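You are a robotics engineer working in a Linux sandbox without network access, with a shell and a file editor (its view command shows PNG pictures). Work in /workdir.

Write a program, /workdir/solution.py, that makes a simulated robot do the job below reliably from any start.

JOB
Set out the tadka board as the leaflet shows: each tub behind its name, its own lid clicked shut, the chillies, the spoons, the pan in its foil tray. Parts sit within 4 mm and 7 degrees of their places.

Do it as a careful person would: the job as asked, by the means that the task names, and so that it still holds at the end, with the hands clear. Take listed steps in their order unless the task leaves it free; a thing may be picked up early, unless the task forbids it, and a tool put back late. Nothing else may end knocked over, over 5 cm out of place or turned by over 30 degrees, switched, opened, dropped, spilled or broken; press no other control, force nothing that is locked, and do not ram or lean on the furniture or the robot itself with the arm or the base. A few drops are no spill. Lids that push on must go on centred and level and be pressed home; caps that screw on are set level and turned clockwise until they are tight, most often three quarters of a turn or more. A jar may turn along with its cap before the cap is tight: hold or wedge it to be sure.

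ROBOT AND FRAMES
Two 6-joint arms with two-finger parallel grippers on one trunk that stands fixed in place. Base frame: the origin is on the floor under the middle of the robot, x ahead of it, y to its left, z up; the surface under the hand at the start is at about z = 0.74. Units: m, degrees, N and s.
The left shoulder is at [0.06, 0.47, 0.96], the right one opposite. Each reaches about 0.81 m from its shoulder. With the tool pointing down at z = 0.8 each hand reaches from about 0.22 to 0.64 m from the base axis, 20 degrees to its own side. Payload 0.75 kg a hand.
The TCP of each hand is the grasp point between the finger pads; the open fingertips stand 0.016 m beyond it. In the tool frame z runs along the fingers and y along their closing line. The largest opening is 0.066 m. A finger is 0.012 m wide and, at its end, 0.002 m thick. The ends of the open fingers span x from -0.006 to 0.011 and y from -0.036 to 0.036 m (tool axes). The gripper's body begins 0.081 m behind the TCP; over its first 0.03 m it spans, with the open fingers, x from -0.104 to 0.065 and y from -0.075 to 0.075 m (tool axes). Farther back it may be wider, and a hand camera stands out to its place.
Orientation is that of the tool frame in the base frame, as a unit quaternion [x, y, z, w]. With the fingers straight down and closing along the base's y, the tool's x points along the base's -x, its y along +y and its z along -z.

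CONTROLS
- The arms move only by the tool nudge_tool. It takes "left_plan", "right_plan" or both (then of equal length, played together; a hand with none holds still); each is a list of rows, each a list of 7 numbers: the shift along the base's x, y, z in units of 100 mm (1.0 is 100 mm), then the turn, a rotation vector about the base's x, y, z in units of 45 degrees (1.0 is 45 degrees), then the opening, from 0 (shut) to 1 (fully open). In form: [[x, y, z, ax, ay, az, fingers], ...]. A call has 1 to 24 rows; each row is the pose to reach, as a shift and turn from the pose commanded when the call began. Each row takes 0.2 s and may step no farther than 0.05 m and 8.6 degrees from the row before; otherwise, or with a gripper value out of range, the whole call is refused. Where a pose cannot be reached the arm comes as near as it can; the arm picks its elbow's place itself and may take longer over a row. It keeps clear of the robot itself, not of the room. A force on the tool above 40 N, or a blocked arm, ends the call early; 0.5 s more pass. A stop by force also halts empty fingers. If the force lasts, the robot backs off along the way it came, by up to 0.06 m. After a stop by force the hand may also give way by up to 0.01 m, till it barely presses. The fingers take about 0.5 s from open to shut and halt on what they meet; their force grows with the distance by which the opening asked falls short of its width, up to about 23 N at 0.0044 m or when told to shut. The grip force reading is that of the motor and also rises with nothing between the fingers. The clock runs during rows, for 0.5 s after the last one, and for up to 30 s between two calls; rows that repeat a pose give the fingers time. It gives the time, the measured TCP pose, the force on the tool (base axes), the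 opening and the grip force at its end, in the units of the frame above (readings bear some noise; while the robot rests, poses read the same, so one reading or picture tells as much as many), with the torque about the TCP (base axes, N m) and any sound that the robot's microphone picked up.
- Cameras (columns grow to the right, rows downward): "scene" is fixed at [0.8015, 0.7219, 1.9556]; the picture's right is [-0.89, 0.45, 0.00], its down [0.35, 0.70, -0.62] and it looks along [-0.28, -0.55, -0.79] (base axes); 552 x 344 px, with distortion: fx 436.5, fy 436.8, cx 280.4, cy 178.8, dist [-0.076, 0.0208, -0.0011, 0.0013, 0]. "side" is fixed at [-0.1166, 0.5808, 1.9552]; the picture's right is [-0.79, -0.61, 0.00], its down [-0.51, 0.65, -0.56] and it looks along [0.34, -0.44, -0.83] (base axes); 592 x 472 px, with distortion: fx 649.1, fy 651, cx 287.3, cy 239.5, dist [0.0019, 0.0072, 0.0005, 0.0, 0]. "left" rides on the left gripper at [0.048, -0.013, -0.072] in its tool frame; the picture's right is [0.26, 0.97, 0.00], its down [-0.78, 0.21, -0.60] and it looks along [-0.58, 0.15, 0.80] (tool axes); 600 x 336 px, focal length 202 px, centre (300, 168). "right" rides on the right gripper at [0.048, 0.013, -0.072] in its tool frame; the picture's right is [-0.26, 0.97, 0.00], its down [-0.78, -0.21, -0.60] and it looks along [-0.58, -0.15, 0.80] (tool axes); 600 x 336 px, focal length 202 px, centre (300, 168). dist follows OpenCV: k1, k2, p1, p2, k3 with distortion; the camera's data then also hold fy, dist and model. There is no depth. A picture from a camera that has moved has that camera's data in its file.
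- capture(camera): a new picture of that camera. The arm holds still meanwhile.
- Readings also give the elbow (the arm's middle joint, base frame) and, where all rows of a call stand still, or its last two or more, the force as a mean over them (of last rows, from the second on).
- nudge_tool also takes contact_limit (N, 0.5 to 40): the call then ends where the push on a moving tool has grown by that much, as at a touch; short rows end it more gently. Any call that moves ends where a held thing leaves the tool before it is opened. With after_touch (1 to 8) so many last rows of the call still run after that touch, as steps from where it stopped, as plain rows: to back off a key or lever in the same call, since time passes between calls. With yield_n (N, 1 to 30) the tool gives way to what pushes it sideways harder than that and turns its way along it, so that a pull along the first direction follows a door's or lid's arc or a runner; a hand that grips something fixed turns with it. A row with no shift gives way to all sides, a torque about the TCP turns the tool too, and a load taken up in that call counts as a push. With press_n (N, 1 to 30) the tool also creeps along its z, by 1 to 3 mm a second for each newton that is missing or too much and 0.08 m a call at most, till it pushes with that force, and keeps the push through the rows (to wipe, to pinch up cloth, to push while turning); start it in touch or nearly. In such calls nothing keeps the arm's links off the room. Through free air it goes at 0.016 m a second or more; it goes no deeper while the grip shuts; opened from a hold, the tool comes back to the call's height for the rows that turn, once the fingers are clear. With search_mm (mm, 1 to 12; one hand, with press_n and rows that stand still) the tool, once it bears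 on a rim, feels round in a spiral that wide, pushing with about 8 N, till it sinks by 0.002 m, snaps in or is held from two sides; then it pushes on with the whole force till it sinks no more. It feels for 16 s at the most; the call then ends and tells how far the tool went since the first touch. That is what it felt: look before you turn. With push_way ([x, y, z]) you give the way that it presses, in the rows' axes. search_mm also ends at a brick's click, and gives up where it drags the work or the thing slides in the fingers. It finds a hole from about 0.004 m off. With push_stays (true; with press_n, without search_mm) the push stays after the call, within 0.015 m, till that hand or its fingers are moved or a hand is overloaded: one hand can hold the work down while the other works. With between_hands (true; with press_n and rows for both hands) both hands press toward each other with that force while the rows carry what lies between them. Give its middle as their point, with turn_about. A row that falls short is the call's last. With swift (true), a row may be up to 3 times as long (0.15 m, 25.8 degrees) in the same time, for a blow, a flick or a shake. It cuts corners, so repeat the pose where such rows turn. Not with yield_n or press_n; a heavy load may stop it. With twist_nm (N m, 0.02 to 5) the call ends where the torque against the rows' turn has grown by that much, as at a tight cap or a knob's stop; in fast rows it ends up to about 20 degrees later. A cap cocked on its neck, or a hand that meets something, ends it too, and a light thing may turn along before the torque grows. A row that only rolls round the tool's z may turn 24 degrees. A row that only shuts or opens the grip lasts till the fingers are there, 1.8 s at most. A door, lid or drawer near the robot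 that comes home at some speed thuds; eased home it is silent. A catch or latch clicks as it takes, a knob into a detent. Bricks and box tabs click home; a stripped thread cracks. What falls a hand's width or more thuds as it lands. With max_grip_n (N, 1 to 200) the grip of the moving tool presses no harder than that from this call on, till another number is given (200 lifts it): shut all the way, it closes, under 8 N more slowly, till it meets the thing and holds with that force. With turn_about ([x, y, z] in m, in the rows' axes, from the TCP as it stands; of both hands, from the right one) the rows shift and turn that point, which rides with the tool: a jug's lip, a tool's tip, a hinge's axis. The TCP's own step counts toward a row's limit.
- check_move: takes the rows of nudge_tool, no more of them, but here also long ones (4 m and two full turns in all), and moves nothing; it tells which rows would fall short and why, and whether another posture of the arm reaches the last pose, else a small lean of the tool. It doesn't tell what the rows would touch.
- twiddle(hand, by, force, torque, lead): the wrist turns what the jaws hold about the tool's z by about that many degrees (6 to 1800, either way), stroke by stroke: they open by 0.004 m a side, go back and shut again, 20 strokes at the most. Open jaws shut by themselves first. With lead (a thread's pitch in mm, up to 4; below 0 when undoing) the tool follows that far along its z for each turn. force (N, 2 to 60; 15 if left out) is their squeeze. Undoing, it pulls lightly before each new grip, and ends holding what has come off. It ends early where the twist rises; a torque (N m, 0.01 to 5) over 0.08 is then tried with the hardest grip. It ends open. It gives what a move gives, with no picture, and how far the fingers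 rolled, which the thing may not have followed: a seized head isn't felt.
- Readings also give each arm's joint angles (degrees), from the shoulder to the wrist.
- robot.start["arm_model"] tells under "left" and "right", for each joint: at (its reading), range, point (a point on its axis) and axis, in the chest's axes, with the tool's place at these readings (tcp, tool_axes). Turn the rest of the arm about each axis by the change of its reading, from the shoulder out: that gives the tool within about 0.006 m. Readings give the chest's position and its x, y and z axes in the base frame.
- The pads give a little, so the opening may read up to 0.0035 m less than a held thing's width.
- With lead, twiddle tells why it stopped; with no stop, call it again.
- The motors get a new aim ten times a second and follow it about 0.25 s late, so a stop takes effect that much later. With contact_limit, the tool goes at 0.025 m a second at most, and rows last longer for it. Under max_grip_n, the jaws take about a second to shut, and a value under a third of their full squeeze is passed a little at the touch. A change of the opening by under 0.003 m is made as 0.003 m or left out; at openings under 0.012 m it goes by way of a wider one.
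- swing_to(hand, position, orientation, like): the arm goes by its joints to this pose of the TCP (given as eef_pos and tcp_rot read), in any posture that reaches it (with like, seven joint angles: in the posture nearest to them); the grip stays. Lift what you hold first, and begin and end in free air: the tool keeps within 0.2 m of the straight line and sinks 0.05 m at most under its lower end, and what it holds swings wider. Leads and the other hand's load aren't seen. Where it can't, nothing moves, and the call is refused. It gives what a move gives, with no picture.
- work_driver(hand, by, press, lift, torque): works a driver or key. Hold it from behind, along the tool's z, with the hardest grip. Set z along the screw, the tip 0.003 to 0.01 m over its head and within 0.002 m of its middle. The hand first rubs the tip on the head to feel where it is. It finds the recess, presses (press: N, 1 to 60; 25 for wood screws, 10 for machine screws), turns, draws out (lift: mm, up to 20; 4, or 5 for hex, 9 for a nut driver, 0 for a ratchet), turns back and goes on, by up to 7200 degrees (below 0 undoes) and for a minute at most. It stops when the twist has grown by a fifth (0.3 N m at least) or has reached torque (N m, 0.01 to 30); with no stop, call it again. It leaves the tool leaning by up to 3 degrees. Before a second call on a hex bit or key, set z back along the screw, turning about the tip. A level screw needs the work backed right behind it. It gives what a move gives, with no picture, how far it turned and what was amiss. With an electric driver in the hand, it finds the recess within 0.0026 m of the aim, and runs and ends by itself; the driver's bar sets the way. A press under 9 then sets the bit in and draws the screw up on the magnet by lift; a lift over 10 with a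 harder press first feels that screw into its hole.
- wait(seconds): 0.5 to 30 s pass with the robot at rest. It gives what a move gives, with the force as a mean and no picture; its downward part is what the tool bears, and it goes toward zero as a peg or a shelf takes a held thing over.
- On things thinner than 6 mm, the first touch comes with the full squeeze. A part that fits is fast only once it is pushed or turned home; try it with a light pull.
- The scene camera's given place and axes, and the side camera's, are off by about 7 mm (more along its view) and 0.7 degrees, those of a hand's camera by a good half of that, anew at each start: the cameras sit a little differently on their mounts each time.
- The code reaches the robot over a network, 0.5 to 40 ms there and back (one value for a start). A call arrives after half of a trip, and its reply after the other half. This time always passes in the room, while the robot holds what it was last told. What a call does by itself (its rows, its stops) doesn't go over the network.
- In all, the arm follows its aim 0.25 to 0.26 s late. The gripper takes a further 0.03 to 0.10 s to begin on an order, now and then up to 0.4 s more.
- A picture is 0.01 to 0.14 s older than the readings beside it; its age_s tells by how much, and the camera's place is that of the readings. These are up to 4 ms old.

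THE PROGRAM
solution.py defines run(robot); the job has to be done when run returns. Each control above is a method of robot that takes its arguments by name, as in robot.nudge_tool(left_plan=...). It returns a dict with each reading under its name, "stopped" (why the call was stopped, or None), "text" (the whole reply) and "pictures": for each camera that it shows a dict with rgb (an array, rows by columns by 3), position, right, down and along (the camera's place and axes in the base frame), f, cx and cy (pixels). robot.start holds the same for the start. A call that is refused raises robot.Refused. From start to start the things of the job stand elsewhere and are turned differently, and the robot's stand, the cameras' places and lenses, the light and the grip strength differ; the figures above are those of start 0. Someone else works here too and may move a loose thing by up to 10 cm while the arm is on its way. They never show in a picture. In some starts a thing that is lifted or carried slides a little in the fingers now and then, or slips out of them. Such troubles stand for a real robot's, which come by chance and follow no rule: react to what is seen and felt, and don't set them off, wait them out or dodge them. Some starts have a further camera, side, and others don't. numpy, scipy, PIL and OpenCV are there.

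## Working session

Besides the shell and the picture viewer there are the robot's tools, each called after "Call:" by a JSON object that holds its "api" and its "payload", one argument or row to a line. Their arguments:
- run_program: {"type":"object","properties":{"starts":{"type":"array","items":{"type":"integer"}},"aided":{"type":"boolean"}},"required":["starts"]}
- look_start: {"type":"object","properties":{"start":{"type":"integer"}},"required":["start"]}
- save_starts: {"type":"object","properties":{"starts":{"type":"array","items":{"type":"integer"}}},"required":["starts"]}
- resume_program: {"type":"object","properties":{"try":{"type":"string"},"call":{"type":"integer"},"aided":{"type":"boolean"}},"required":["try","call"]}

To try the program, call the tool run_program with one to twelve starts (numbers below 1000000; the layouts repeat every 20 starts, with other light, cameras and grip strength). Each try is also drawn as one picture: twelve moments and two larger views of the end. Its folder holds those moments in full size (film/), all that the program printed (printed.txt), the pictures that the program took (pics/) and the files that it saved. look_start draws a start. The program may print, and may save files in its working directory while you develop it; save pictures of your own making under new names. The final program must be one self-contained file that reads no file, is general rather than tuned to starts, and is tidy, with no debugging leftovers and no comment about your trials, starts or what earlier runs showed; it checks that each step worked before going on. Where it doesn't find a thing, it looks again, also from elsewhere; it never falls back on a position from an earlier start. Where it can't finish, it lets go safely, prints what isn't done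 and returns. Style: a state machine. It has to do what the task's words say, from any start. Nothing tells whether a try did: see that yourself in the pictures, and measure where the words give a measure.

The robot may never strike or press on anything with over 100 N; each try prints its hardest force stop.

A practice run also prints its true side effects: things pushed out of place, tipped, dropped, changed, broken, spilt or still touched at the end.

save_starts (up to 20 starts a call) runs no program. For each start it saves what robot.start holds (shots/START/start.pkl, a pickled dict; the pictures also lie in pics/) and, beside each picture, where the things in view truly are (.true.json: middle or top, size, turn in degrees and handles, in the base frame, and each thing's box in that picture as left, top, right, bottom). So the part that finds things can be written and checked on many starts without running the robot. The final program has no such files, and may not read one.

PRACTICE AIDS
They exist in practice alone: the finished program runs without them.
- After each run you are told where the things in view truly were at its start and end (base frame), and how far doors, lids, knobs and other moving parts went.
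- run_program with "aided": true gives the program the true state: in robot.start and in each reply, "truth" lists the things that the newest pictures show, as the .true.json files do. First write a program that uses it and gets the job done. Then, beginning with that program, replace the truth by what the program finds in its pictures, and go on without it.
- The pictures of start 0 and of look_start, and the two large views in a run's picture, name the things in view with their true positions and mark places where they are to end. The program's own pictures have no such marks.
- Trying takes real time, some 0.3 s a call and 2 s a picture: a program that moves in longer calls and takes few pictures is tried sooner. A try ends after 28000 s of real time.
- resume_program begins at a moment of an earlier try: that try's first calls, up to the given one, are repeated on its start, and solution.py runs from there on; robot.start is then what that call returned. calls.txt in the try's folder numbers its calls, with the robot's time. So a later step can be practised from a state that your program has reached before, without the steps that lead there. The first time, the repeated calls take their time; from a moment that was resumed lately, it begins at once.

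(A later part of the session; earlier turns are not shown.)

```bash
cd /workdir; cat src/45_scene.py src/50_plan.py
```

```text
TABLE_SOLID = Solid(pose((0.5, 0, 0)), (1.0, 2.0, TABLE))
TRUNK = Solid(pose((0, 0, TABLE)), (0.35, 1.3, 0.095))


class Scene:
    """What is known of the table: the board, the parts in the leaflet's order, and what they came on."""

    def __init__(self, calibration):
        self.calibration = calibration
        self.board, self.holder = Board("tadka board"), Holder("spoon holder")
        self.mats = [Mat("mat of the tubs"), Mat("mat of the pan")]
        self.tubs = [Tub(colour) for colour in WELLS]
        self.lids = [Lid(tub) for tub in self.tubs]
        self.chillies = [Chilli(f"{side} chilli", x) for side, x in zip(("left", "middle", "right"), GROOVES)]
        self.spoons = [Spoon("large spoon", SLOTS[0], 129.7, 20.7, 15.0),
                       Spoon("medium spoon", SLOTS[1], 117.6, 14.4, 10.3),
                       Spoon("small spoon", SLOTS[2], 106.2, 9.0, 6.0)]
        self.foil = Foil()
        self.pan = Pan(self.foil)
        middle_first = self.spoons[1:] + self.spoons[:1]
        self.steps = [self.tubs, self.lids, self.chillies, middle_first, [self.foil], [self.pan]]
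        self.parts = [self.pan, self.foil, *self.tubs, *self.lids, *self.chillies, *self.spoons]
        self.keep_out = [TRUNK]

    def loose_solids(self, *but):
        return [solid for thing in (*self.parts, self.holder) if thing not in but for solid in thing.solids()]

    def obstacles(self, *but):
        return self.loose_solids(*but) + self.board.solids()[2:] + self.keep_out

    def supports(self):
        return [TABLE_SOLID, *self.board.solids()[:1], *(solid for mat in self.mats for solid in mat.solids())]

    def blinds(self, thing):
        """What may hide the thing from a camera."""
        return self.loose_solids(thing) + self.board.solids()[::2]

    def on_board(self, place):
        return self.board.solids()[0].distance(place[:3, 3] * (1, 1, 0) + UP * (BOARD_TOP - 0.01)) < 0

    def board_moved(self, place):
        for part in self.parts:
            if part.place is not None and self.board.place is not None and self.on_board(part.place):
                part.place = place @ inverse(self.board.place) @ part.place
        self.board.place = place

    def watch_board(self, view):
        """Learns what the view tells of the board and the arm; tells whether it showed the board."""
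        calibration, board, solids = self.calibration, self.board, self.loose_solids()
        view.camera, fit = calibration.camera(view.hand, view.q), None
        if board.place is not None:
            doubt = 2 * calibration.doubt(view.hand, view.q) + spread(1 * DEG, 4 * MM)
            fit = fit_outline([view], board.shape, board.place, doubt, view.eye, 30, solids, 3)
            if fit.seen < (60 if fit.share > 0.8 else 120 if fit.share > 0.65 else 200):
                return False
        if fit is None or fit.share <= 0.65:
            fit = find(board, [view], [], TABLE_AREA if fit is None else area_round(board.centre, 0.14))
            if fit is None or fit.seen < 200:
                return False
            calibration.loosen_board(0.1, fit.place)
        calibration.learn(view, fit)
        view.camera = calibration.camera(view.hand, view.q)
        self.board_moved(calibration.board)
        return True

    def note(self, thing, place, views):
        """Records a fitted place; a tub's turn comes from its label, a standing spoon's from its holder."""
        if isinstance(thing, Tub):
            blinds = self.blinds(thing)
            turn = thing.label_turn(place, views_of(thing, place, views, blinds, 8), blinds)
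            place = place @ pose(rotation=rot_z(turn))
            if self.on_board(place):
                self.lids[self.tubs.index(thing)].goal[:2, 3] = (inverse(self.board.place) @ place)[:2, 3]
        elif isinstance(thing, Spoon) and clearance(place[:3, 3], self.holder.solids()) < 5 * MM:
            place = spun(place, wrap(2 * (yaw_of(self.holder.place) - yaw_of(place))) / 2, place[:3, 3])
        thing.place = place

    def search(self, thing, views, area):
        solids = self.board.solids() if thing is self.holder else self.blinds(thing)
        fit = find(thing, views, solids, area)
        if fit is not None:
            self.note(thing, fit.place, views)
        if isinstance(thing, Part) and (fit is None or self.on_board(fit.place)):
            found, thing.place = thing.place, self.board.place @ thing.goal
            if not self.refit(thing, views):
                thing.place = found

    def search_all(self, views):
        """Finds whatever is missing."""
        for part in self.parts:
            if part.place is None:
                self.search(part, views, TABLE_AREA)
        standing = [spoon for spoon in self.spoons if spoon.place is not None and tilt_of(spoon.place) < 20 * DEG]
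        for thing, load in ((self.holder, standing), (self.mats[0], self.tubs + self.lids),
                            (self.mats[1], [self.pan, self.foil, *self.chillies, *standing])):
            centres = [part.centre for part in load if part.place is not None and not self.on_board(part.place)]
            if thing.place is None and centres:
                self.search(thing, views, area_round(np.mean(centres, 0), 0.06))

    def fence_off(self):
        """Keeps the hands out of the space behind the work, where the leaflet leans."""
        back = max(apply(thing.place, thing.points)[:, 0].max()
                   for thing in (self.board, *self.parts) if thing.place is not None)
        self.keep_out = [TRUNK, Solid(pose((back + 0.11, 0, TABLE - 0.02), rot_y(18 * DEG)), (0.1, 0.55, 0.45))]

    def refit(self, thing, views):
        """Fits the thing near its known place, level or else askew; tells whether it is there."""
        solids, on_board = self.blinds(thing), self.on_board(thing.place)
        leeway = thing.leeway.copy()
        if on_board:
            leeway[5, 5] = (0.6 * MM) ** 2
        fits = [fit_thing(thing, thing.place, views, solids, 20, leeway + SLANT * (on_board and thing.large))]
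        fits += [fit_thing(thing, self.board.place @ seat, views, solids, 0, leeway + SLANT)
                 for seat in thing.seats if on_board]
        fit = max(fits, key=lambda fit: fit.merit)
        if fit.share < 0.7 and (on_board or not thing.accepts(fit)):
            askew = fit_askew(thing, thing.place, views, solids)
            fit = askew if askew.merit > 1.4 * fit.merit and askew.share > 0.65 else fit
        if not thing.accepts(fit):
            return False
        self.note(thing, fit.place, views)
        return True

    def check_neighbours(self, part, view):
        """Brings the things round a part up to date; tells whether none of them is plainly gone."""
        all_there, level = True, spread([0, 0, 4 * DEG], [4 * MM, 4 * MM, 0])
        for thing in (self.holder, *self.parts):
            if thing is part or thing.place is None or self.on_board(thing.place):
                continue
            if norm(thing.centre - part.centre) < thing.reach + 0.08:
                whole = len(thing.shape(apply(inverse(thing.place), view.eye)))
                fit = fit_thing(thing, thing.place, [view], self.blinds(thing), 14, np.minimum(level, thing.leeway))
                if thing.accepts(fit) and fit.seen > 0.5 * whole:
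                    thing.place = fit.place
                elif fit.seen > 0.7 * whole and fit.share < 0.3:
                    thing.lose()
                    all_there = False
        return all_there


# ----------------------------------------------------------------------------------------------
# Planning: which hand takes a thing by which grasp, and along which way it goes.
# ----------------------------------------------------------------------------------------------
STANDOFF = 0.05


def room_at(tools, points, needs, solids):
    """For each tool pose, the least spare room between these points of the tool and the solids."""
    world = points @ np.swapaxes(tools[:, :3, :3], 1, 2) + tools[:, None, :3, 3]
    low, high = world.min((0, 1)), world.max((0, 1))
    near = [solid for solid in solids
            if norm(np.clip(solid.place[:3, 3], low, high) - solid.place[:3, 3]) < norm(solid.size) + 0.03]
    return (clearance(world, near) - needs).min(1)


def freedom(arm, tools):
    """From 0 (not at all) to 1, how freely the arm reaches these poses and those just above and behind."""
    stages = np.array([tools, backed(tools, STANDOFF), raised(tools, 0.06)])
    least = slack(arm.joints(stages)).min(0)
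    return np.minimum(1, least / (25 * DEG)) * (least > LEAST_SLACK) * (tools[..., 2, 2] < -0.35)


def ease(arm, tools, gape, supports, obstacles, wanted=True):
    """From 0 (impossible) to 1, how easily the arm takes or leaves something at each of these poses."""
    scores = freedom(arm, tools) * wanted
    able = np.flatnonzero(scores)
    if len(able):
        tools, gripper = tools[able], gripper_points(gape)
        room = np.min([room_at(stage, *gripper, obstacles) for stage in (tools, backed(tools, 0.02), raised(tools, 0.03))]
                      + [room_at(backed(tools, STANDOFF), *gripper_points(FULL_OPENING), obstacles)], 0)
        clear = (room > 0) & (room_at(tools, *gripper, supports) > 0)
        scores[able] *= clear * np.minimum(1, 0.3 + room / (10 * MM))
    return scores


def route(arm, start, target, solids, width, load=()):
    """The corners of the lowest clear way to the target, or None. load: points that the tool carries."""
    points, needs = gripper_points(width)
    sags = [2 * MM + 0.1 * norm(point - FINGERTIP) for point in load]
    points, needs = np.vstack([points, *load]), np.r_[needs, sags]
    for height in min(start[2, 3], target[2, 3]) + np.arange(0, 0.25, 0.01):
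        first, last = (raised(tool, max(0.0, height - tool[2, 3])) for tool in (start, target))
        middle = between(arm.hand, first, last, 0.5)
        outward = unit((middle[:3, 3] - shoulder(arm.hand)) * (1, 1, 0))
        for detour in [[]] + [[shifted(middle, outward * step)] for step in (0.05, -0.05, 0.1, -0.1, 0.16, -0.16)]:
            corners = [start, first, *detour, last, target]
            if arm.can_follow(steps_along(arm.hand, corners, 0.03)):
                level = np.array([first, *steps_along(arm.hand, corners[1:-1], 0.02)])
                if room_at(level, points, needs, solids).min() > 7 * MM:
                    return [corner for before, corner in zip(corners, corners[1:])
                            if norm(twist_between(before, corner)) > 2 * MM] or [target]
                break
    return None


def viewpoint(point, heading, lean, distance):
    """The tool's pose from which the camera sees the point just below the fingertips."""
    rotation = tool_rotation(heading, lean)
    return pose(point - rotation @ (CAMERA + distance * rot_y(-22 * DEG) @ UP), rotation)


@dataclass
class Transfer:
    """One hand's way with a part, between two places that are given in the board's frame."""
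    arm: Arm
    grasp: np.ndarray
    origin: np.ndarray
    target: np.ndarray


class Planner:
    """Finds the easiest way for a part to its goal, by way of another place if one grasp won't do."""
    GOOD = 0.25

    def __init__(self, scene, arms, part):
        self.scene, self.arms, self.part = scene, arms, part
        self.supports, self.obstacles = scene.supports(), scene.obstacles(part, part.base)

    def eases(self, place, wanted=(True, True)):
        return np.array([ease(arm, place @ self.part.tools, self.part.gape, self.supports, self.obstacles, want)
                         for arm, want in zip(self.arms, wanted)])

    def final_eases(self, goal, wanted=(True, True)):
        """A tight part is held at one of the sides that it asks for, with room to turn it."""
        part, goal = self.part, raised(goal, max(0.0, self.part.drop))
        if not part.tight:
            return self.eases(goal, wanted)
        sides = (inverse(self.scene.board.place) @ goal)[:2, :2] @ unit(part.tools[:, :2] @ np.r_[FINGERTIP, 1]).T
        wanted = [want & ((bearings(np.radians(part.HELD_AT))[:, :2] @ sides).max(0) > 0.99) for want in wanted]
        return np.min([self.eases(goal @ pose(rotation=rot_z(side * part.TWIST * DEG)), wanted) for side in (-1, 1)], 0)

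    def joined(self, first, second):
        return np.minimum(first, second) ** 0.7 * np.maximum(first, second) ** 0.3 * self.part.liking

    def turns_of(self, place, count):
        return [spun(place, k * 2 * math.pi / count, apply(place, self.part.middle)) for k in range(count)]

    def goals(self):
        goal = self.scene.board.place @ self.part.goal
        return self.turns_of(goal, 24 if self.part.tight else 8) if self.part.any_yaw else [goal]

    def stations(self):
        """Places where the part could be set down to take it anew."""
        part = self.part
        if isinstance(part, RoundPart):
            return self.turns_of(part.place, 12)[1:] + (self.turns_of(self.goals()[0], 12) if not part.any_yaw else [])
        rest = min(part.rests, key=lambda rest: norm(rest.attitude[2, :3] - part.place[2, :3]))
        if rest.hidden > 0:
            return []
        places = [pose(apply(mat.place, (x, y, 9 * MM))) @ rest.attitude for mat in self.scene.mats
                  if mat.place is not None for x in np.arange(-2, 3) * 0.045 for y in np.arange(-2, 3) * 0.03]
        return [place for spot in places if clearance(apply(spot, part.middle), self.obstacles) > 0.03
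                for place in self.turns_of(spot, 12) if self.has_room(place)]

    def has_room(self, place):
        points = apply(place, self.part.load)
        under = points * (1, 1, 0) + UP * (MAT_TOP - 1 * MM)
        return clearance(points, self.obstacles).min() > 12 * MM and clearance(under, self.supports[2:]).max() < 0

    def options(self):
        """Pairs of a target and how well each arm's grasps serve on the way by it."""
        here = self.eases(self.part.place)
        liked = here * self.part.liking
        wanted = liked > 0.5 * liked.max() if self.part.any_yaw else here > 0
        options = [(goal, self.joined(here, self.final_eases(goal, wanted))) for goal in self.goals()]
        if max(scores.max() for _, scores in options) < self.GOOD:
            ends = np.max([self.final_eases(goal) for goal in self.goals()], 0)
            for station in self.stations():
                there = self.eases(station, (here > 0) | (ends > 0))
                options.append((station, 0.5 * np.minimum(self.joined(here, there), self.joined(there, ends).max())))
        return options

    def plan(self):
        options, part = self.options(), self.part
        scores = np.array([scores for _, scores in options])
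        for flat in np.argsort(-scores, axis=None)[:30]:
            option, hand, grasp = np.unravel_index(flat, scores.shape)
            arm, tool, target = self.arms[hand], part.tools[grasp], options[option][0]
            if scores.flat[flat] > 0 and route(arm, part.place @ tool, target @ tool, self.supports + self.obstacles,
                                               part.girth, apply(inverse(tool), part.load)):
                to_board = inverse(self.scene.board.place)
                return Transfer(arm, tool, to_board @ part.place, to_board @ target)
        return None
```

```bash
cd /workdir; sed -n 1,45p src/24_gripper.py; grep -n "def tool_rotation" -A8 src/*.py | cut -d- -f3-; grep -n "def coax" -A32 runs/042*/solution.py | cut -c1-170; grep -v "^PLAN\|^APPR" runs/042*/log.txt | grep -A3 COAX | sed -E 's/(ok|FAIL) ([0-9.]+\/[0-9]+ ){4,}/\1 ... /' | cut -c1-200 | head -40; cat exp/x6.py | head -40; cat dev/build.py; grep -n "_MAX" -r dev/*.py | head
```

```text
# ----------------------------------------------------------------------------------------------
# The gripper, in the tool's frame. A finger's points are given for the shut finger on the +y side.
# ----------------------------------------------------------------------------------------------
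FULL_OPENING = 0.066
FINGERTIP = np.array([0.0042, 0.0, 0.0155])
CAMERA = np.array([0.048, 0.0, -0.072])
FINGER_EDGES = np.array([[14.7, 14.4, -14], [8.9, 0.1, 16.3], [-0.4, -0.65, 14.3], [-18.05, 4.2, -35]]) * MM
KNUCKLE = [[17.8, 4, -30], [17.8, 22, -30]]
FINGER_PIECES = [np.array(piece) * MM for piece in (
    [[8.9, -0.8, 16.3], [8.9, 0.7, 16.3], [-0.4, -0.7, 14.3], [-0.4, 0.7, 14.3], *KNUCKLE,
     *itertools.product((-25.7, 21.2), (6.2, 24), (-55,))],
    [[19.2 + 9.3 * math.cos(a), y, -49.8 + 9.3 * math.sin(a)]
     for a in np.arange(12) * math.pi / 6 for y in (4.7, 25)] + KNUCKLE,
    list(itertools.product((-20, 21.2), (6.2, 24.3), (-53, -77))))]


def on_fingers(points, width):
    """The points as they lie on either finger at this opening."""
    return [(points + [0, width / 2, 0]) * [1, side, 1] for side in (1, -1)]


def lattice(xs, ys, zs):
    """All points with these coordinates, given in mm."""
    return np.array(list(itertools.product(xs, ys, zs))) * MM


def gripper_points(width):
    """Points all over the gripper, and the room that each needs round it."""
    sections = []
    for depth in (0, 4, 9, 15, 22, 30, 39, 50, 62, 75):
        xs = np.linspace(-0.4 - 0.36 * depth, 8.9 + (0.19 if depth < 50 else 0.28) * depth, 3 + depth // 20)
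        sections.append(lattice(xs, (0.1 * depth - 0.7, min(25, 0.8 + 0.46 * depth)), [16.3 - depth]))
        sections[-1][:, 2] -= (8.9 * MM - sections[-1][:, 0]) * 0.21 * (depth == 0)
    points = np.vstack([*on_fingers(np.vstack(sections), width),
                        lattice((-20, 0, 20), np.linspace(-75, 75, 9), (-73, -98)),
                        lattice((35, 50, 65), (-28, -9, 9, 28), (-68, -92)),
                        lattice((-110, -83, -55), np.linspace(-45, 45, 5), (-92, -140)),
                        lattice((-35, 0, 35), (-35, 0, 35), (-130, -170, -210))])
    return points, 1 * MM + 0.05 * (FINGERTIP[2] - points[:, 2])


def pinch(point, heading, lean, depth=0.0):
    """The tool's pose with the point between its fingers, this deep behind their tips."""
src/10_geometry.py:128:def tool_rotation(heading, lean):
    """Fingers down, then leaning toward the heading; they close across it, the camera trails."""
    return rot_z(heading) @ rot_y(math.pi - lean)


# ----------------------------------------------------------------------------------------------
# Kinematics: waist, shoulder, elbow, forearm roll, wrist pitch, wrist roll.
# ----------------------------------------------------------------------------------------------
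SIDES = {"left": 1, "right": -1}
2228:    def coax(self):
2229-        foil, scene = self.part, self.scene
2230-        self.tries[foil] += 1
2231-        seat = scene.board.place @ foil.goal
2232-        low = math.atan2(*(seat[:3, :3].T @ foil.place[:3, 2])[1::-1])
2233-        tools = np.array([[seat @ foil.drawing(low + turn * DEG, lean) for turn in COAX_TURNS] for lean in (-10, -16)])
2234-        scores = np.array([[ease(arm, some, COAX_GAPE, [TABLE_SOLID], scene.obstacles(foil)).min() for some in tools]
2235-                           for arm in self.arms])
2236-        if not scores.any():
2237-            raise Setback("the fingers can't get at it")
2238-        hand, best = np.unravel_index(scores.argmax(), scores.shape)
2239-        arm = self.transfer.arm = self.arms[hand]
2240-        self.take_turn(arm)
2241-        for turn, tool in zip(COAX_TURNS, tools[best]):
2242-            outward = seat[:3, :3] @ bearings(low + turn * DEG)
2243-            clear = shifted(tool, -9 * MM * outward)
2244-            if arm.opening != COAX_GAPE:
2245-                self.travel(arm, raised(clear, 0.05))
2246-                arm.set_opening(COAX_GAPE)
2247-            arm.move(raised(clear, 9 * MM), raised(clear, -3 * MM), stride=0.006, free=False)
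2248-            lift = arm.tool[2, 3] - tool[2, 3] + 1.5 * MM
2249-            arm.move(raised(clear, lift), free=False)
2250-            self.stroke(arm, tool, clear, lift, outward)
2251-        arm.move(raised(arm.tool, 0.05), stride=0.02, free=False)
2252-        self.calibration.loosen_board(1.5 * MM)
2253-        foil.place = seat
2254-        return State.CHECK
2255-
2256-    def stroke(self, arm, tool, clear, lift, outward):
2257-        arm.move(raised(tool, lift), stride=0.005, free=False, push=COAX_FORCE * outward)
2258-        arm.move(raised(tool, lift + 4 * MM), stride=0.002, free=False, push=COAX_FORCE * outward)
2259-        arm.move(raised(clear, lift + 4 * MM), stride=0.006, free=False)
2260-
  STATE 39 (8, 8, -136) COAX
COAX foil tray #38 t401
  stroke 255 l z0 7.8 (44.1 8.1) 8/8 (51.2 11.1) 8/8 (51.8 14.9) 8/8 8/8 -136
  stroke -76 l z0 8.4 (44.8 9.1) 8/8 (51.5 10.6) 8/8 (52.1 14.4) 8/8 8/8 -136
  stroke 227 l z0 8.2 (44.9 8.9) 8/8 (51.4 11.8) 8/8 (51.9 14.7) 8/8 8/8 -137
--
  STATE 64 (8, 8, -137) COAX
COAX foil tray #63 t444
  stroke 242 l z0 7.8 (43.4 8.2) 8/8 (51.4 11.9) 8/7 (51.7 13.4) 8/8 8/8 -137
  stroke -89 l z0 7.8 (43.1 8.9) 8/8 (51.8 11.1) 8/8 (52.0 14.2) 8/8 8/8 -137
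  stroke 214 l z0 8.9 (44.9 9.9) 8/8 (51.4 11.8) 7/7 (51.4 14.9) 7/7 7/7 -137
--
  STATE 89 (7, 7, -137) COAX
COAX foil tray #88 t486
  stroke 257 l z0 7.6 (44.4 8.0) 7/7 (51.4 10.6) 7/7 (51.8 14.6) 7/7 7/7 -138
  stroke -74 l z0 7.6 (45.9 8.4) 7/7 (52.1 10.6) 7/7 (52.3 13.3) 7/7 7/7 -138
  stroke 229 l z0 8.1 (45.5 8.8) 7/7 (51.4 11.2) 7/7 (52.0 14.3) 7/6 7/7 -139
--
  STATE 114 (7, 7, -139) COAX
  RESULT 0 3
  right head 62->61 lean 23 off 0mm 0d cpu 2.6
  refit foil tray p20 ok ... change r[0.2 0.4 0. ] s[ 0.6 -1.3  0.1] miss r[ 6.6 -1.4  0.1] s[1.3 1.8 6.3] 
def _tr(s):
    for n,k,r in s.robot.log[::-1]:
        T={t['name']:t for t in r.get('truth') or []}
        if 'foil drip tray' in T:
            t=T['foil drip tray']; return round(t['centre'][2]*1000-765),t['tilt'],t['yaw']
def _st(s): return '%d/%d'%_tr(s)[:2]
W=46*MM
def _go(s):
    L=s.arms[0]; foil=s.scene.foil
    for bearing in (-102,-135,180,-90,-160,-120,-102,-150):
        s.take_turn(L); G=s.scene.board.place@foil.goal
        opts=[G@pinch(bearings(bearing*DEG)*(50*MM+W/2)+8*MM*UP,(bearing+side)*DEG,lean*DEG) for side in (90,-90) for lean in (10,20,0)]
        tool=opts[int(np.argmax(ease(L,np.array(opts),W,[TABLE_SOLID],s.scene.obstacles(foil))))]
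        s.travel(L,raised(tool,.06)); s.look(L); G2=s.scene.board.place@foil.goal; tool=G2@inverse(G)@tool; G=G2
        near=G[:3,:3]@bearings(bearing*DEG); tg=np.cross(UP,near)
        def P(r,t,z): return shifted(tool,(near*(r-50)+tg*t+UP*(z-8))*MM)
        def at():
            d=(L.tool[:3,3]-tool[:3,3])/MM; return '(%.1f %.1f)'%(d@near+50,d[2]+8)
        L.set_opening(W)
        if _tr(s)[0]<3:
            L.move(P(48,0,24),stride=.015); L.move(P(65,0,24),stride=.004,free=False); L.move(P(48,0,24),stride=.01,free=False)
        _log('bearing',bearing,'start',_tr(s))
        L.move(P(49,0,14),stride=.015); L.move(P(49,0,2),stride=.003,free=False); z0=(L.tool[2,3]-tool[2,3])/MM+8
        for k,t in enumerate((0,0,10,-10,0,18,-18,0)):
            if _tr(s)[0]<3: break
            out=[]
            L.move(P(49,t,z0+2),stride=.005,free=False); L.settle(P(49,t,z0+2),2*MM,1*MM,2); out.append(at())
            L.move(P(60,t,z0+1.5),stride=.004,free=False,push=1.5*near); out+=[at(),_st(s)]
            L.move(P(60,t,z0+5),stride=.002,free=False,push=1.5*near); out+=[at(),_st(s)]
            L.move(P(49,t,z0+5),stride=.006,free=False); out+=[_st(s),_tr(s)[2]]
            _log('  z0 %.1f'%z0,t,*out)
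        L.move(P(49,0,40),stride=.015,free=False); s.calibration.loosen_board(2*MM)
    return State.END
Job.choose=_go
def run(robot,_r=run):
    globals()['print']=lambda *a,**k: None
    _r(robot)
"""build.py [experiment.py]: joins src/*.py into dev/lib.py; solution.py = lib (+ harness + experiment)"""
import sys,glob
lib=''.join(open(f).read() for f in sorted(glob.glob('/workdir/src/*.py')))
open('/workdir/dev/lib.py','w').write(lib)
if len(sys.argv)>1:
    extra='' if sys.argv[1]=='final' else '\n'+open('/workdir/dev/harness.py').read()+'\n'+'\n'.join(open(f).read() for f in sys.argv[1:])
    open('/workdir/solution.py','w').write(lib+extra)
dev/harness.py:11:            if len(s.log)>globals().get('_MAX',2500): raise RuntimeError('too many calls')
```

```bash
cd /workdir; cat > exp/x14.py <<'EOF'
def _T(s,name):
    for n,k,r in s.robot.log[::-1]:
        for t in r.get('truth') or []:
            if name in t['name']: return t
def _ft(s):
    t,b=_T(s,'foil'),_T(s,'board')
    return '%d/%dy%d'%(round(t['centre'][2]*1000-765),t['tilt'],(t['yaw']-b['yaw'])%22.5)
def _in(s): t=_T(s,'foil'); return t['centre'][2]<.7675 and t['tilt']<2
Foil.THIN=1; Foil.TWIST=2; Foil.HELD_AT=(225,)
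def _way(s,grip):
    near=unit(grip*(1,1,0))
    def stage(tilt,shift,height):
        return twisted(np.eye(4),np.r_[np.cross(UP,near)*tilt*DEG,(near*shift+UP*height)*MM],grip),NO_PUSH
    return [stage(5,-4,24),stage(5,-4,10),stage(5,-4,1)]
Foil.way_in=_way
def _stir(s):
    L=s.transfer.arm; foil=s.scene.foil; rng=np.random.default_rng(1)
    def P(b,r,z,b0=225):
        G=s.scene.board.place@foil.goal
        return G@pose((bearings(b*DEG)*r+UP*z)*MM,tool_rotation((b0+180)*DEG,-14*DEG))@pose(-FINGER_EDGES[1])
    def out(b): return s.scene.board.place[:3,:3]@bearings(b*DEG)
    def at():
        p=apply(inverse(s.scene.board.place@foil.goal)@L.tool,FINGER_EDGES[1])/MM
        return '(%d %.0f %.0f)'%(math.atan2(p[1],p[0])/DEG%360,norm(p[:2]),p[2])
    def see():
        L.opening=FULL_OPENING; s.travel(L,backed(P(225,40,20),.05)); v=[s.look(L)]; ok=s.scene.refit(foil,v)
        m=inverse(s.scene.board.place@foil.goal)@foil.place
        _log('  SEE',ok,_ft(s),'low %d tilt %.1f'%(math.atan2(m[1,2],m[0,2])/DEG%360,tilt_of(m)/DEG),(m[:3,3]/MM).round(1)); L.set_opening(0.,rows=2,max_grip_n=10)
    for trial in range(7):
        see(); F=(1.,1.,1.6,1.6,.6,.6,1.)[trial]
        for sweep in ((240,205),(210,245),(240,205)):
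            if _in(s): break
            b=sweep[0]; L.move(P(b,45,22),P(b,48,11),stride=.01,free=False); L.settle(P(b,50,9.5),1.5*MM,1*MM,2); o=[at()]
            for b in np.linspace(*sweep,8):
                L.move(P(b,58,9),stride=.003,free=False,push=F*out(b)); o.append(_ft(s))
                if b in sweep or _in(s): o.append(at())
                if _in(s): break
            L.move(P(b,48,10),P(b,45,22),stride=.008,free=False); o.append(_ft(s))
            _log('  STIR F',F,*o)
        s.calibration.loosen_board(1*MM)
        if max(q.get('left_grip_force',0) for n,k,q in s.robot.log[3:])>20: break
        o=[]
        for k in range(2):
            if k and not _in(s): break
            b2=225+rng.choice([-1,1])*rng.uniform(8,22)
            L.move(P(225,48,24),stride=.01,free=False)
            for b in (225,b2): L.move(P(b,66+4*k,24),stride=.004,free=False,push=1.*out(b)); o.append(_ft(s))
            L.move(P(b2,46,24),stride=.012,free=False); o.append(_ft(s))
        _log('  UNSEAT',*o)
    return State.END
Job.check=_stir
Job.open_parts=lambda s: [s.scene.foil] if s.tries[State.RECOVER]<2 and s.scene.foil.place is not None and s.tries[s.scene.foil,State.PLAN]<5 else []
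Job.inspect=Job.find=lambda s: State.END
Job.bring_board=lambda s: (s.tries.update({State.BRING_BOARD:9}),State.CHOOSE)[1]
def run(robot,_r=run):
    globals()['print']=lambda *a,**k: None
    _r(robot)
_MAX=450
EOF
python3 dev/build.py dev/trace.py exp/res_015.py exp/x14.py && python3 -m py_compile solution.py && echo ok
```

```text
ok
```

Call:
{"api": "resume_program", "payload": {
  "try": "015_start41",
  "call": 215,
  "aided": true
}}

```text
start 41: the program ran to its end; ended at 743 s after 284 calls; force stops 0; side effects: none; picture: runs/062_start41/film.png
truly, at the start (base frame, m): tadka board middle [0.483, 0.03, 0.771], turned -87.0 degrees; ghee tub middle [0.607, -0.195, 0.773], turned -90.0 degrees; hing tub middle [0.527, -0.195, 0.773], turned -90.0 degrees; cumin tub middle [0.607, -0.355, 0.773], turned -90.0 degrees; mustard tub middle [0.527, -0.275, 0.773], turned -90.0 degrees; garlic tub middle [0.539, -0.364, 0.773], turned 158.0 degrees; turmeric tub middle [0.596, -0.288, 0.773], turned 118.0 degrees; large ghee spoon middle [0.609, 0.313, 0.818], turned -92.0 degrees; medium cumin spoon middle [0.61, 0.417, 0.811], turned -92.0 degrees; small hing spoon middle [0.606, 0.366, 0.806], turned -92.0 degrees; foil drip tray middle [0.505, 0.426, 0.762], turned -92.0 degrees; black tadka pan middle [0.377, 0.386, 0.77], turned -84.0 degrees; whole chilli middle [0.433, 0.294, 0.755], turned -101.0 degrees; whole chilli middle [0.485, 0.291, 0.755], turned -92.0 degrees; whole chilli middle [0.538, 0.289, 0.755], turned -83.0 degrees; yellow lid middle [0.367, -0.275, 0.755], turned 90.0 degrees
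truly, at the end (base frame, m): tadka board middle [0.402, 0.01, 0.771], turned -90.0 degrees; ghee tub middle [0.607, -0.195, 0.773], turned -90.0 degrees; hing tub middle [0.527, -0.195, 0.773], turned -90.0 degrees; cumin tub middle [0.415, -0.027, 0.776], turned -94.0 degrees; mustard tub middle [0.527, -0.275, 0.773], turned -90.0 degrees; garlic tub middle [0.539, -0.364, 0.773], turned 157.0 degrees; turmeric tub middle [0.613, -0.263, 0.773], turned 119.0 degrees; large ghee spoon middle [0.609, 0.313, 0.818], turned -92.0 degrees; medium cumin spoon middle [0.61, 0.417, 0.811], turned -92.0 degrees; small hing spoon middle [0.605, 0.366, 0.806], turned -92.0 degrees; foil drip tray middle [0.341, 0.081, 0.766], turned 102.0 degrees; black tadka pan middle [0.377, 0.386, 0.77], turned -84.0 degrees; whole chilli middle [0.454, 0.041, 0.774], turned 0.0 degrees; whole chilli middle [0.485, 0.291, 0.755], turned -92.0 degrees; whole chilli middle [0.538, 0.289, 0.755], turned -83.0 degrees; yellow lid middle [0.367, -0.275, 0.755], turned 90.0 degrees
```

```bash
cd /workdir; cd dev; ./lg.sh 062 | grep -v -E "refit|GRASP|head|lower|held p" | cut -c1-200
```

```text
  nip 4.2/0.0 4.2/0.3 4.5/0.1 4.5/0.2 3.3/0.0 2.7/0.7 2.7/2.6 2.7/0.9 3.0/0.4 2.7/0.9 2.7/3.4
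  SEE True 8/8y12 low 348 tilt 7.8 [-0.8 -0.4  0.9]
  STIR F 1.0 (239 49 10) 8/8y12 (240 57 11) 8/7y12 7/7y13 7/6y13 7/6y13 6/5y13 6/5y12 6/5y12 (208 57 11) 6/6y13
  STIR F 1.0 (210 49 10) 6/6y13 (210 57 10) 6/6y13 6/6y13 6/6y13 6/6y13 6/6y13 7/7y13 8/7y14 (243 57 11) 7/6y15
  STIR F 1.0 (239 50 10) 7/7y15 (240 57 10) 7/6y15 7/7y15 6/5y15 6/5y14 7/6y13 7/6y13 6/6y12 (205 57 10) 6/6y12
  UNSEAT 29/27y8 18/19y9 7/6y10
  SEE True 7/6y11 low 192 tilt 5.7 [ 0.9 -0.2  7.3]
  STIR F 1.0 (239 50 9) 7/6y11 (241 56 11) 6/6y11 6/6y11 6/5y11 6/5y11 6/5y11 5/5y11 5/5y11 (207 57 11) 7/6y13
  STIR F 1.0 (210 51 9) 6/6y13 (211 57 10) 6/5y13 6/5y13 6/5y13 6/5y13 6/6y13 7/6y13 9/8y15 (245 57 11) 7/7y16
  STIR F 1.0 (239 49 11) 8/8y14 (241 58 11) 8/7y13 7/7y13 7/7y14 7/7y13 6/6y13 6/5y13 6/5y13 (207 57 11) 6/6y13
  UNSEAT 16/16y12 10/10y16 7/6y16
  SEE True 7/6y16 low 248 tilt 5.6 [0.2 0.9 7.4]
  STIR F 1.6 (241 50 10) 7/6y16 (241 56 10) 7/6y15 6/5y13 6/5y13 6/6y13 7/6y13 7/6y13 7/6y13 (208 58 10) 7/6y12
  STIR F 1.6 (210 50 10) 7/6y13 (210 58 10) 7/6y13 7/6y13 7/6y13 7/6y13 6/6y13 6/5y13 6/5y13 (243 58 10) 7/6y13
  STIR F 1.6 (239 51 9) 6/5y13 (241 58 10) 6/5y13 7/6y12 7/6y13 7/6y13 6/6y12 6/5y12 6/6y13 (207 58 11) 7/6y12
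  UNSEAT 25/24y10 11/11y16 8/8y16
  SEE True 7/6y17 low 259 tilt 5.2 [0.1 0.8 7.9]
  STIR F 1.6 (240 50 10) 7/6y16 (241 57 11) 7/6y14 7/6y14 9/8y13 7/6y13 8/7y13 7/6y13 8/7y13 (204 58 11) 7/6y12
  STIR F 1.6 (209 49 10) 7/6y13 (209 58 10) 7/6y13 7/6y13 7/6y13 7/5y13 7/6y13 6/5y13 6/6y13 (245 58 11) 7/6y13
  STIR F 1.6 (240 50 10) 6/5y13 (242 58 10) 6/5y13 7/6y13 7/7y13 8/7y12 8/7y12 7/6y13 7/6y12 (206 58 10) 7/6y12
  UNSEAT 25/24y10 11/11y17 8/7y18
  SEE True 8/7y18 low 264 tilt 6.2 [-0.9  2.1  8.3]
  STIR F 0.6 (239 50 9) 7/6y17 (240 57 10) 7/6y15 7/6y14 6/5y13 7/6y13 7/6y13 7/6y12 7/6y13 (206 57 10) 7/6y12
  STIR F 0.6 (210 51 10) 7/6y13 (210 57 10) 7/6y13 7/6y13 7/6y13 7/6y13 7/6y13 7/6y13 7/6y13 (243 57 9) 7/6y13
  STIR F 0.6 (240 49 9) 6/6y13 (240 57 9) 6/5y13 6/6y13 6/6y13 7/6y13 7/6y13 7/6y13 7/6y13 (209 57 10) 7/6y12
  UNSEAT 32/32y8 26/28y9 8/8y11
  SEE True 7/6y9 low 193 tilt 6.0 [ 1.3 -0.   7.3]
  STIR F 0.6 (240 49 10) 7/6y11 (239 57 9) 6/6y11 6/6y11 6/6y11 6/6y11 6/6y12 6/6y12 6/6y12 (204 56 11) 6/6y12
  STIR F 0.6 (209 50 9) 6/6y12 (210 57 9) 6/6y12 6/6y13 6/6y13 6/5y13 6/6y13 6/5y13 6/6y13 (243 57 11) 6/5y13
  STIR F 0.6 (240 48 11) 5/5y13 (239 57 8) 5/5y13 5/5y13 3/3y13 1/0y12 (218 59 8) 1/0y12
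real 445s
```

```bash
cd /workdir
python3 - <<'EOF'
s=open('exp/x14.py').read()
head=s[:s.index('def _stir')]
tail=s[s.index('Job.inspect=Job.find'):]
mid='''
def _check(s):
    if s.part is s.scene.foil:
        s.transfer.arm.set_opening(FULL_OPENING); s.look(s.transfer.arm); _log('  FOIL',_ft(s)); s.part.done=True
        return State.CHOOSE
    return State.END
Job.check=_check
_lw=Job.lower
def _lower(s,nudge):
    if s.part is s.scene.foil: return _lw(s,nudge)
    L=s.transfer.arm; rng=np.random.default_rng(1)
    def out(b): return s.scene.board.place[:3,:3]@bearings(b*DEG)
    def P(r,z,b=225): return shifted(s.scene.board.place@s.part.goal,(out(b)*r+UP*(z-1))*MM)@inverse(s.held)
    def at():
        p=apply(inverse(s.scene.board.place@s.scene.foil.goal)@L.tool@s.held,np.zeros(3))/MM; t=_T(s,'pan')
        return '(%.0f %.0f|%d/%d)'%(p@bearings(225*DEG),p[2],round(t['centre'][2]*1000-774),t['tilt'])
    def go(*a,**k):
        with contextlib.suppress(Slip): L.move(*a,free=False,**k)
    for trial in range(9):
        F=(1.,1.,1.,.5,.5,2.,2.,1.,1.)[trial]; o=[_ft(s)]
        for attempt in range(2):
            go(P(0,16),stride=.006)
            for r,z in ((4,16),(4,12),(4,8),(4,4),(3,0),(3,-3))+((3,-6),)*attempt:
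                go(P(r,z),stride=.003,push=F*out(225)); o.append(_ft(s))
                if z in (16,0,-3,-6) or _in(s): o.append(at())
                if _in(s): break
            go(P(0,12),P(0,32),stride=.008); o.append(_ft(s)); _log('  PAN F',F,*o); o=[]
            if _in(s): break
        for k in range(3):
            if k and not _in(s): break
            b2=225+rng.choice([-1,1])*rng.uniform(10,40)
            go(P(0,23),stride=.008)
            for b in (225,b2): go(P(13+2*k,23,b),stride=.004,push=1.*out(b)); o.append(_ft(s))
            go(P(0,24),P(0,32),stride=.012); o.append(_ft(s))
        _log('  UNSEAT',*o); s.calibration.loosen_board(1*MM); s.see_held()
    _lw(s,nudge); return 0.
Job.lower=_lower
Job.open_parts=lambda s: [p for p in (s.scene.foil,s.scene.pan) if not p.done and s.tries[State.RECOVER]<2 and p.place is not None and s.tries[p,State.PLAN]<5][:1]
'''
open('exp/x15.py','w').write(head+mid+tail)
EOF
python3 dev/build.py dev/trace.py exp/res_015.py exp/x15.py && python3 -m py_compile solution.py && echo ok; tail -8 exp/x15.py
```

```text
ok
Job.lower=_lower
Job.open_parts=lambda s: [p for p in (s.scene.foil,s.scene.pan) if not p.done and s.tries[State.RECOVER]<2 and p.place is not None and s.tries[p,State.PLAN]<5][:1]
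Job.inspect=Job.find=lambda s: State.END
Job.bring_board=lambda s: (s.tries.update({State.BRING_BOARD:9}),State.CHOOSE)[1]
def run(robot,_r=run):
    globals()['print']=lambda *a,**k: None
    _r(robot)
_MAX=450
```

Call:
{"api": "resume_program", "payload": {
  "try": "015_start41",
  "call": 215,
  "aided": true
}}

```text
start 41: the program ran to its end; ended at 448 s after 70 calls; force stops 0; side effects: none; picture: runs/063_start41/film.png
truly, at the start (base frame, m): tadka board middle [0.483, 0.03, 0.771], turned -87.0 degrees; ghee tub middle [0.607, -0.195, 0.773], turned -90.0 degrees; hing tub middle [0.527, -0.195, 0.773], turned -90.0 degrees; cumin tub middle [0.607, -0.355, 0.773], turned -90.0 degrees; mustard tub middle [0.527, -0.275, 0.773], turned -90.0 degrees; garlic tub middle [0.539, -0.364, 0.773], turned 158.0 degrees; turmeric tub middle [0.596, -0.288, 0.773], turned 118.0 degrees; large ghee spoon middle [0.609, 0.313, 0.818], turned -92.0 degrees; medium cumin spoon middle [0.61, 0.417, 0.811], turned -92.0 degrees; small hing spoon middle [0.606, 0.366, 0.806], turned -92.0 degrees; foil drip tray middle [0.505, 0.426, 0.762], turned -92.0 degrees; black tadka pan middle [0.377, 0.386, 0.77], turned -84.0 degrees; whole chilli middle [0.433, 0.294, 0.755], turned -101.0 degrees; whole chilli middle [0.485, 0.291, 0.755], turned -92.0 degrees; whole chilli middle [0.538, 0.289, 0.755], turned -83.0 degrees; yellow lid middle [0.367, -0.275, 0.755], turned 90.0 degrees
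truly, at the end (base frame, m): tadka board middle [0.408, 0.003, 0.771], turned -90.0 degrees; ghee tub middle [0.607, -0.195, 0.773], turned -90.0 degrees; hing tub middle [0.527, -0.195, 0.773], turned -90.0 degrees; cumin tub middle [0.422, -0.034, 0.776], turned -94.0 degrees; mustard tub middle [0.527, -0.275, 0.773], turned -90.0 degrees; garlic tub middle [0.539, -0.364, 0.773], turned 157.0 degrees; turmeric tub middle [0.613, -0.263, 0.773], turned 119.0 degrees; large ghee spoon middle [0.609, 0.313, 0.818], turned -92.0 degrees; medium cumin spoon middle [0.61, 0.417, 0.811], turned -92.0 degrees; small hing spoon middle [0.605, 0.366, 0.806], turned -92.0 degrees; foil drip tray middle [0.35, 0.071, 0.773], turned 102.0 degrees; black tadka pan middle [0.377, 0.386, 0.77], turned -84.0 degrees; whole chilli middle [0.46, 0.035, 0.774], turned 0.0 degrees; whole chilli middle [0.485, 0.291, 0.755], turned -92.0 degrees; whole chilli middle [0.538, 0.289, 0.755], turned -83.0 degrees; yellow lid middle [0.367, -0.275, 0.755], turned 90.0 degrees
```

```bash
cd /workdir; cut -c1-200 runs/063_start41/log.txt | tail -32
```

```text
PLAN foil tray #0 t349
  left head 30->-135 lean 20 off 0mm 75d cpu 0.9
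APPROACH foil tray #0 t349
  refit foil tray p3 ok 0.86/293 change r[ 0. -0.  0.] s[-1.2  0.3  0.4] 
GRASP foil tray #6 t358
  nip 4.2/0.0 4.2/0.7 4.8/0.0 4.5/0.1 3.6/0.1 3.3/0.0 3.0/0.6 2.7/2.3 3.0/0.6 3.6/0.1 2.7/0.5 2.7/3.1
  w 2.7 g 3.3
CARRY foil tray #34 t395
SET_DOWN foil tray #36 t403
  held p4 0.92/79 r[ 1.1 -0.4 -0.4] s[-2.2  0.5  2.7] w 2.7 board 0.98/44 
  held p5 0.96/79 r[ 1.9 -1.  -0.7] s[-2.2  0.4  0.9] w 2.7 board 0.98/65 
  lower [0. 0.] -> 1.9 r[-0.5  0.2  0.1] s[-0.6 -1.7  0.9] [-0.4, 2.3, 0.2]
  FOIL 8/8y12
PLAN pan #46 t412
  left head 11->-180 lean 10 off 0mm 0d cpu 0.2
APPROACH pan #46 t412
  refit pan p9 ok 0.61/315 change r[0.  0.  0.3] s[-0.5 -0.4 -0.5] 
GRASP pan #52 t422
  !! Setback the fingers missed it
RECOVER pan #55 t428
PLAN pan #58 t431
  left head 12->-180 lean 10 off 0mm 0d cpu 0.2
APPROACH pan #58 t431
  refit pan p12 ok 0.57/310 change r[ 0.  0. -0.] s[-0.3 -0.   0.6] 
GRASP pan #64 t441
  !! Setback the fingers missed it
RECOVER pan #67 t445
real 97s
```

```bash
cd /workdir/dev; cat util.py | head -70; python3 - <<'EOF'
from util import *
R,L,F=rec('063')
for i in range(50,58):
    n,k,r=L[i]; print(i,n,{a:b for a,b in k.items() if 'plan' not in a},r.get('left_gripper_width'),r.get('left_grip_force'),r.get('left_eef_pos'),r.get('stopped'))
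EOF
ls ../runs/063_start41/pics
```

```text
import sys,os,glob,json,pickle,subprocess,time
subprocess.run([sys.executable,'/workdir/dev/build.py'])
sys.path.insert(0,'/workdir/dev')
from lib import *
np.set_printoptions(precision=2,suppress=True,linewidth=170)
def shot(s): return pickle.load(open(f'/workdir/shots/{s}/start.pkl','rb'))
def shot_truth(s): return json.load(open(f'/workdir/shots/{s}/pics/000_scene.true.json'))['things']
def cam_pose(c): return pose(c['position'],Rotation.from_matrix(np.array([c['right'],c['down'],c['along']]).T).as_matrix())
def read_pose(h,r): return pose(r[h+'_eef_pos'],Rotation.from_quat(r[h+'_tcp_rot']).as_matrix())
def board_truth(t):
    b=[x for x in t if 'board' in x['name']][0]; return pose([*b['centre'][:2],0.766],rot_z(b['yaw']*DEG))
def captures(run):
    """yields (file, camera name, picture, last readings, truth) for each capture of a run"""
    L=pickle.load(open(f'/workdir/runs/{run}/log.pkl','rb')); fs=[f for f in sorted(glob.glob(f'/workdir/runs/{run}/pics/*.png'),key=lambda f:int(os.path.basename(f).split('_')[0])) if not os.path.basename(f).startswith('000_')]
    last=L[0][2]; k=0
    for n,a,r in L[1:]:
        if 'left_eef_pos' in r: last=r
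        if n=='capture':
            c=a['camera']; p=dict(r['pictures'][c]); f=fs[k]; k+=1; assert c in f,(f,c)
            p['rgb']=cv2.imread(f)[...,::-1].copy(); yield os.path.basename(f)[:-4],c,p,last,r.get('truth')
def save(n,im): cv2.imwrite(f'/workdir/view/{n}.png',np.ascontiguousarray(np.clip(im,0,255).astype(np.uint8)[...,::-1]))
def canvas(view,k=1.5,gamma=1.0):
    im=(255*(view.rgb/255)**gamma).astype(np.uint8); return cv2.resize(im,None,fx=k,fy=k,interpolation=cv2.INTER_CUBIC)
def dots(im,uv,k=1.5,col=(0,255,0),r=1):
    for u in np.atleast_2d(uv): cv2.circle(im,tuple(np.rint((u+.5)*k-.5).astype(int).tolist()),r,col,-1)
def text(im,t,y=14): cv2.putText(im,t,(3,y),0,.45,(0,0,0),3); cv2.putText(im,t,(3,y),0,.45,(255,255,0),1)
def sheet(n,ims,cols):
    H=max(i.shape[0] for i in ims);W=max(i.shape[1] for i in ims)
    ims=[cv2.copyMakeBorder(i,0,H-i.shape[0],0,W-i.shape[1],0) for i in ims]
    while len(ims)%cols: ims.append(np.zeros_like(ims[0]))
    save(n,np.vstack([np.hstack(ims[i:i+cols]) for i in range(0,len(ims),cols)]))
def readq(h,r):
    a=np.radians(r[h+'_joint angles'])[[0,1,3,4,5,6]]
    return a*[-1,1,1,-1,1,-1] if h=='left' else a
def plot(series,w=300,h=200,title='',ylim=None,marks=True):
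    im=np.full((h,w,3),255,np.uint8); cols=[(0,0,255),(255,0,0),(0,160,0),(200,120,0),(150,0,200),(0,0,0)]
    series=[np.c_[np.arange(len(s)),s] if np.ndim(s)==1 else np.array(s) for s in series]; a=np.vstack(series); lo,hi=a.min(0),a.max(0)+1e-9
    if ylim: lo[1],hi[1]=ylim
    for s,c in zip(series,cols):
        p=np.rint(((s-lo)/(hi-lo)*[1,-1]+[0,1])*[w-10,h-24]+[5,18]).astype(np.int32)
        if marks!='only': cv2.polylines(im,[p],False,c)
        if marks:
            for u in p: cv2.circle(im,tuple(u.tolist()),1,c,-1)
    cv2.putText(im,f'{title} [{lo[1]:.2f},{hi[1]:.2f}]',(3,12),0,.4,(0,0,0)); cv2.rectangle(im,(0,0),(w-1,h-1),(180,180,180)); return im
def load_cal(run):
    rec,state,cov,mounts=pickle.load(open(f'/workdir/runs/{run}/rec.pkl','rb'))
    cal=Calibration.__new__(Calibration); cal.state,cal.covariance,cal.mounts=state,cov,mounts; return rec,cal
def refine_shape(items,x0,sd,reaches=(8,6,4,3,2,1.5),thr=.04,quiet=False):
    """items(x) -> list of (view, outline in world, keep-mask or None). Gauss-Newton on edge offsets."""
    x=np.array(x0,float); sd=np.array(sd,float)
    for reach in reaches:
        base=items(x); J=[];r=[];A=[]
        for v,o,k in base:
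            off,ac=find_edges(v,o,reach); ok=np.isfinite(off)&v.shows(v.project(o.points))&(True if k is None else k); A.append((ok,ac,v.project(o.points))); r.append(off[ok])
        r=np.concatenate(r)
        for i in range(len(x)):
            d=np.zeros(len(x)); d[i]=sd[i]*1e-3+1e-12
            J.append(np.concatenate([(((v.project(o.points)-p)*ac).sum(1))[ok] for (v,o,_),(ok,ac,p) in zip(items(x+d),A)])/1e-3)
        J=np.array(J).T; u=(x-x0)/sd; s=np.zeros(len(x)); sc=max(.4,reach/4)
        for _ in range(6):
            e=r-J@s; W=J.T/(1+(e/sc)**2)/(4*sc*sc); H=W@J+np.eye(len(x)); s=np.linalg.solve(H,W@r-u)
        x=x+s*sd
    if not quiet: print('n',len(r),'median |e|',np.median(abs(e)).round(3),'in .8',(abs(e)<.8).mean().round(2))
    return x,np.sqrt(np.diag(np.linalg.inv(H)))*sd
def views(run,tag=None):
    rec,cal=load_cal(run); out=[]
    for r,c in zip(rec,captures(run)):
        if tag is None or r[0]==tag:
            v=View(c[2],cal.camera(r[1],r[2]),r[1],r[2]); v.tool=cal.tool(r[1],r[2]); v.name=c[0]; v.truth=c[4]; cover_fingers(v,v.tool,r[3]); out.append(v)
    return out
247_left.json
247_left.png
249_left.json
249_left.png
251_left.json
251_left.png
253_left.json
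253_left.png
286_left.json
286_left.png
288_left.json
288_left.png
296_left.json
296_left.png
298_left.json
298_left.png
300_left.json
300_left.png
302_left.json
302_left.png
311_left.json
311_left.png
313_left.json
313_left.png
315_left.json
315_left.pngTraceback (most recent call last):
  File "<stdin>", line 2, in <module>
  File "/workdir/dev/util.py", line 143, in rec
    if run not in _CAP: _CAP[run]=(pickle.load(open(f'/workdir/runs/{run}/rec.pkl','rb')),pickle.load(open(f'/workdir/runs/{run}/log.pkl','rb')),[f for f in sorted(glob.glob(f'/workdir/runs/{run}/pics/*.png'),key=lambda f:int(os.path.basename(f).split('_')[0])) if not os.path.basename(f).startswith('000_')])
                                               ~~~~^^^^^^^^^^^^^^^^^^^^^^^^^^^^^^^^^^^^^
FileNotFoundError: [Errno 2] No such file or directory: '/workdir/runs/063/rec.pkl'
```

```bash
cd /workdir/dev; sed -i "s/^    if run not in _CAP: _CAP\[run\]=/    if len(run)==3: run=os.path.basename(glob.glob(f'\/workdir\/runs\/{run}_*')[0])\n&/" util.py; sed -n 138,170p util.py | cut -c1-260; python3 - <<'EOF'
from util import *
R,L,F=rec('063')
for i in range(50,58):
    n,k,r=L[i]; print(i,n,{a:b for a,b in k.items() if 'plan' not in a},r.get('left_gripper_width'),r.get('left_grip_force'),r.get('left_eef_pos'),r.get('stopped'))
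EOF
```

```text
        im=cv2.resize(im,None,fx=k,fy=k,interpolation=cv2.INTER_CUBIC); text(im,str(n)); ims.append(im)
    sheet(name,ims,cols)
_CAP={}
def rec(run):
    """calibrated views of a traced run, numbered from 1 as in log.txt"""
    if len(run)==3: run=os.path.basename(glob.glob(f'/workdir/runs/{run}_*')[0])
    if run not in _CAP: _CAP[run]=(pickle.load(open(f'/workdir/runs/{run}/rec.pkl','rb')),pickle.load(open(f'/workdir/runs/{run}/log.pkl','rb')),[f for f in sorted(glob.glob(f'/workdir/runs/{run}/pics/*.png'),key=lambda f:int(os.path.basename(f).split('_')[0])
    return _CAP[run]
def vw(run,n,cal=None):
    R,L,F=rec(run); r=R[n-1]; p=dict(L[r['call']][2]['pictures'][r['hand']]); p['rgb']=cv2.imread(F[n-1-len(R)])[...,::-1].copy()
    v=View(p,r['camera'] if cal is None else cal.camera(r['hand'],r['q']),r['hand'],r['q']); v.tool=r['tool'] if cal is None else cal.tool(r['hand'],r['q']); v.r=r; v.n=n; v.width=r['width']; cover_fingers(v,v.tool,r['width']); return v
def snap(run,k):
    import io,zlib,lib
    S=pickle.load(open(f'/workdir/runs/{run}/snap.pkl','rb')); s=S[k]
    U=type('U',(pickle.Unpickler,),{'persistent_load':lambda s,p: None if p=='@robot' else p[1] if isinstance(p,tuple) else getattr(lib,p)})
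    j=Job.__new__(Job); j.__dict__.update(U(io.BytesIO(zlib.decompress(s[3]))).load()); return j
def unroll(v,place,k=2,kz=3,gamma=.7,span=110):
    a=np.arange(-span*k,span*k)/k*DEG-math.pi/2; z=np.arange(44*kz,8*kz,-1)/kz*MM
    P=apply(place,20.75*MM*bearings(a)[None]+z[:,None,None]*UP); im=v.sample(v.rgb,v.project(P),cv2.INTER_CUBIC,cv2.BORDER_CONSTANT)
    ok=((v.eye-P)*(bearings(a)@place[:3,:3].T)[None]).sum(-1)>0; im=im*(ok&v.shows(v.project(P)))[...,None]
    im=(255*(np.clip(im/np.percentile(im.max(2),99),0,1))**gamma).astype(np.uint8)
    for t in(-57,0,57): im[:5,(t+span)*k]=(255,0,255); im[-5:,(t+span)*k]=(255,0,255)
    return im
def tool_at(cal,h,r):
    a=Arm.__new__(Arm); a.hand=h; a.sounds=[]; a.read(r); return cal.tool(h,a.q)
def truth_of(r,name):
    return next((t for t in r.get('truth') or [] if name in t['name']),None)
50 capture {'camera': 'left'} None None None None
51 nudge_tool {} 0.066 0.1 [0.4433, 0.4489, 0.8441] None
52 capture {'camera': 'left'} None None None None
53 nudge_tool {} 0.0369 0.0 [0.4441, 0.449, 0.8447] None
54 nudge_tool {} 0.0369 0.1 [0.4526, 0.4523, 0.7967] None
55 nudge_tool {'max_grip_n': 30.0} 0.0 23.5 [0.4529, 0.4522, 0.7961] None
56 nudge_tool {} 0.0 23.3 [0.4532, 0.4526, 0.7964] None
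57 nudge_tool {} 0.0099 0.1 [0.4535, 0.4531, 0.7964] None
```

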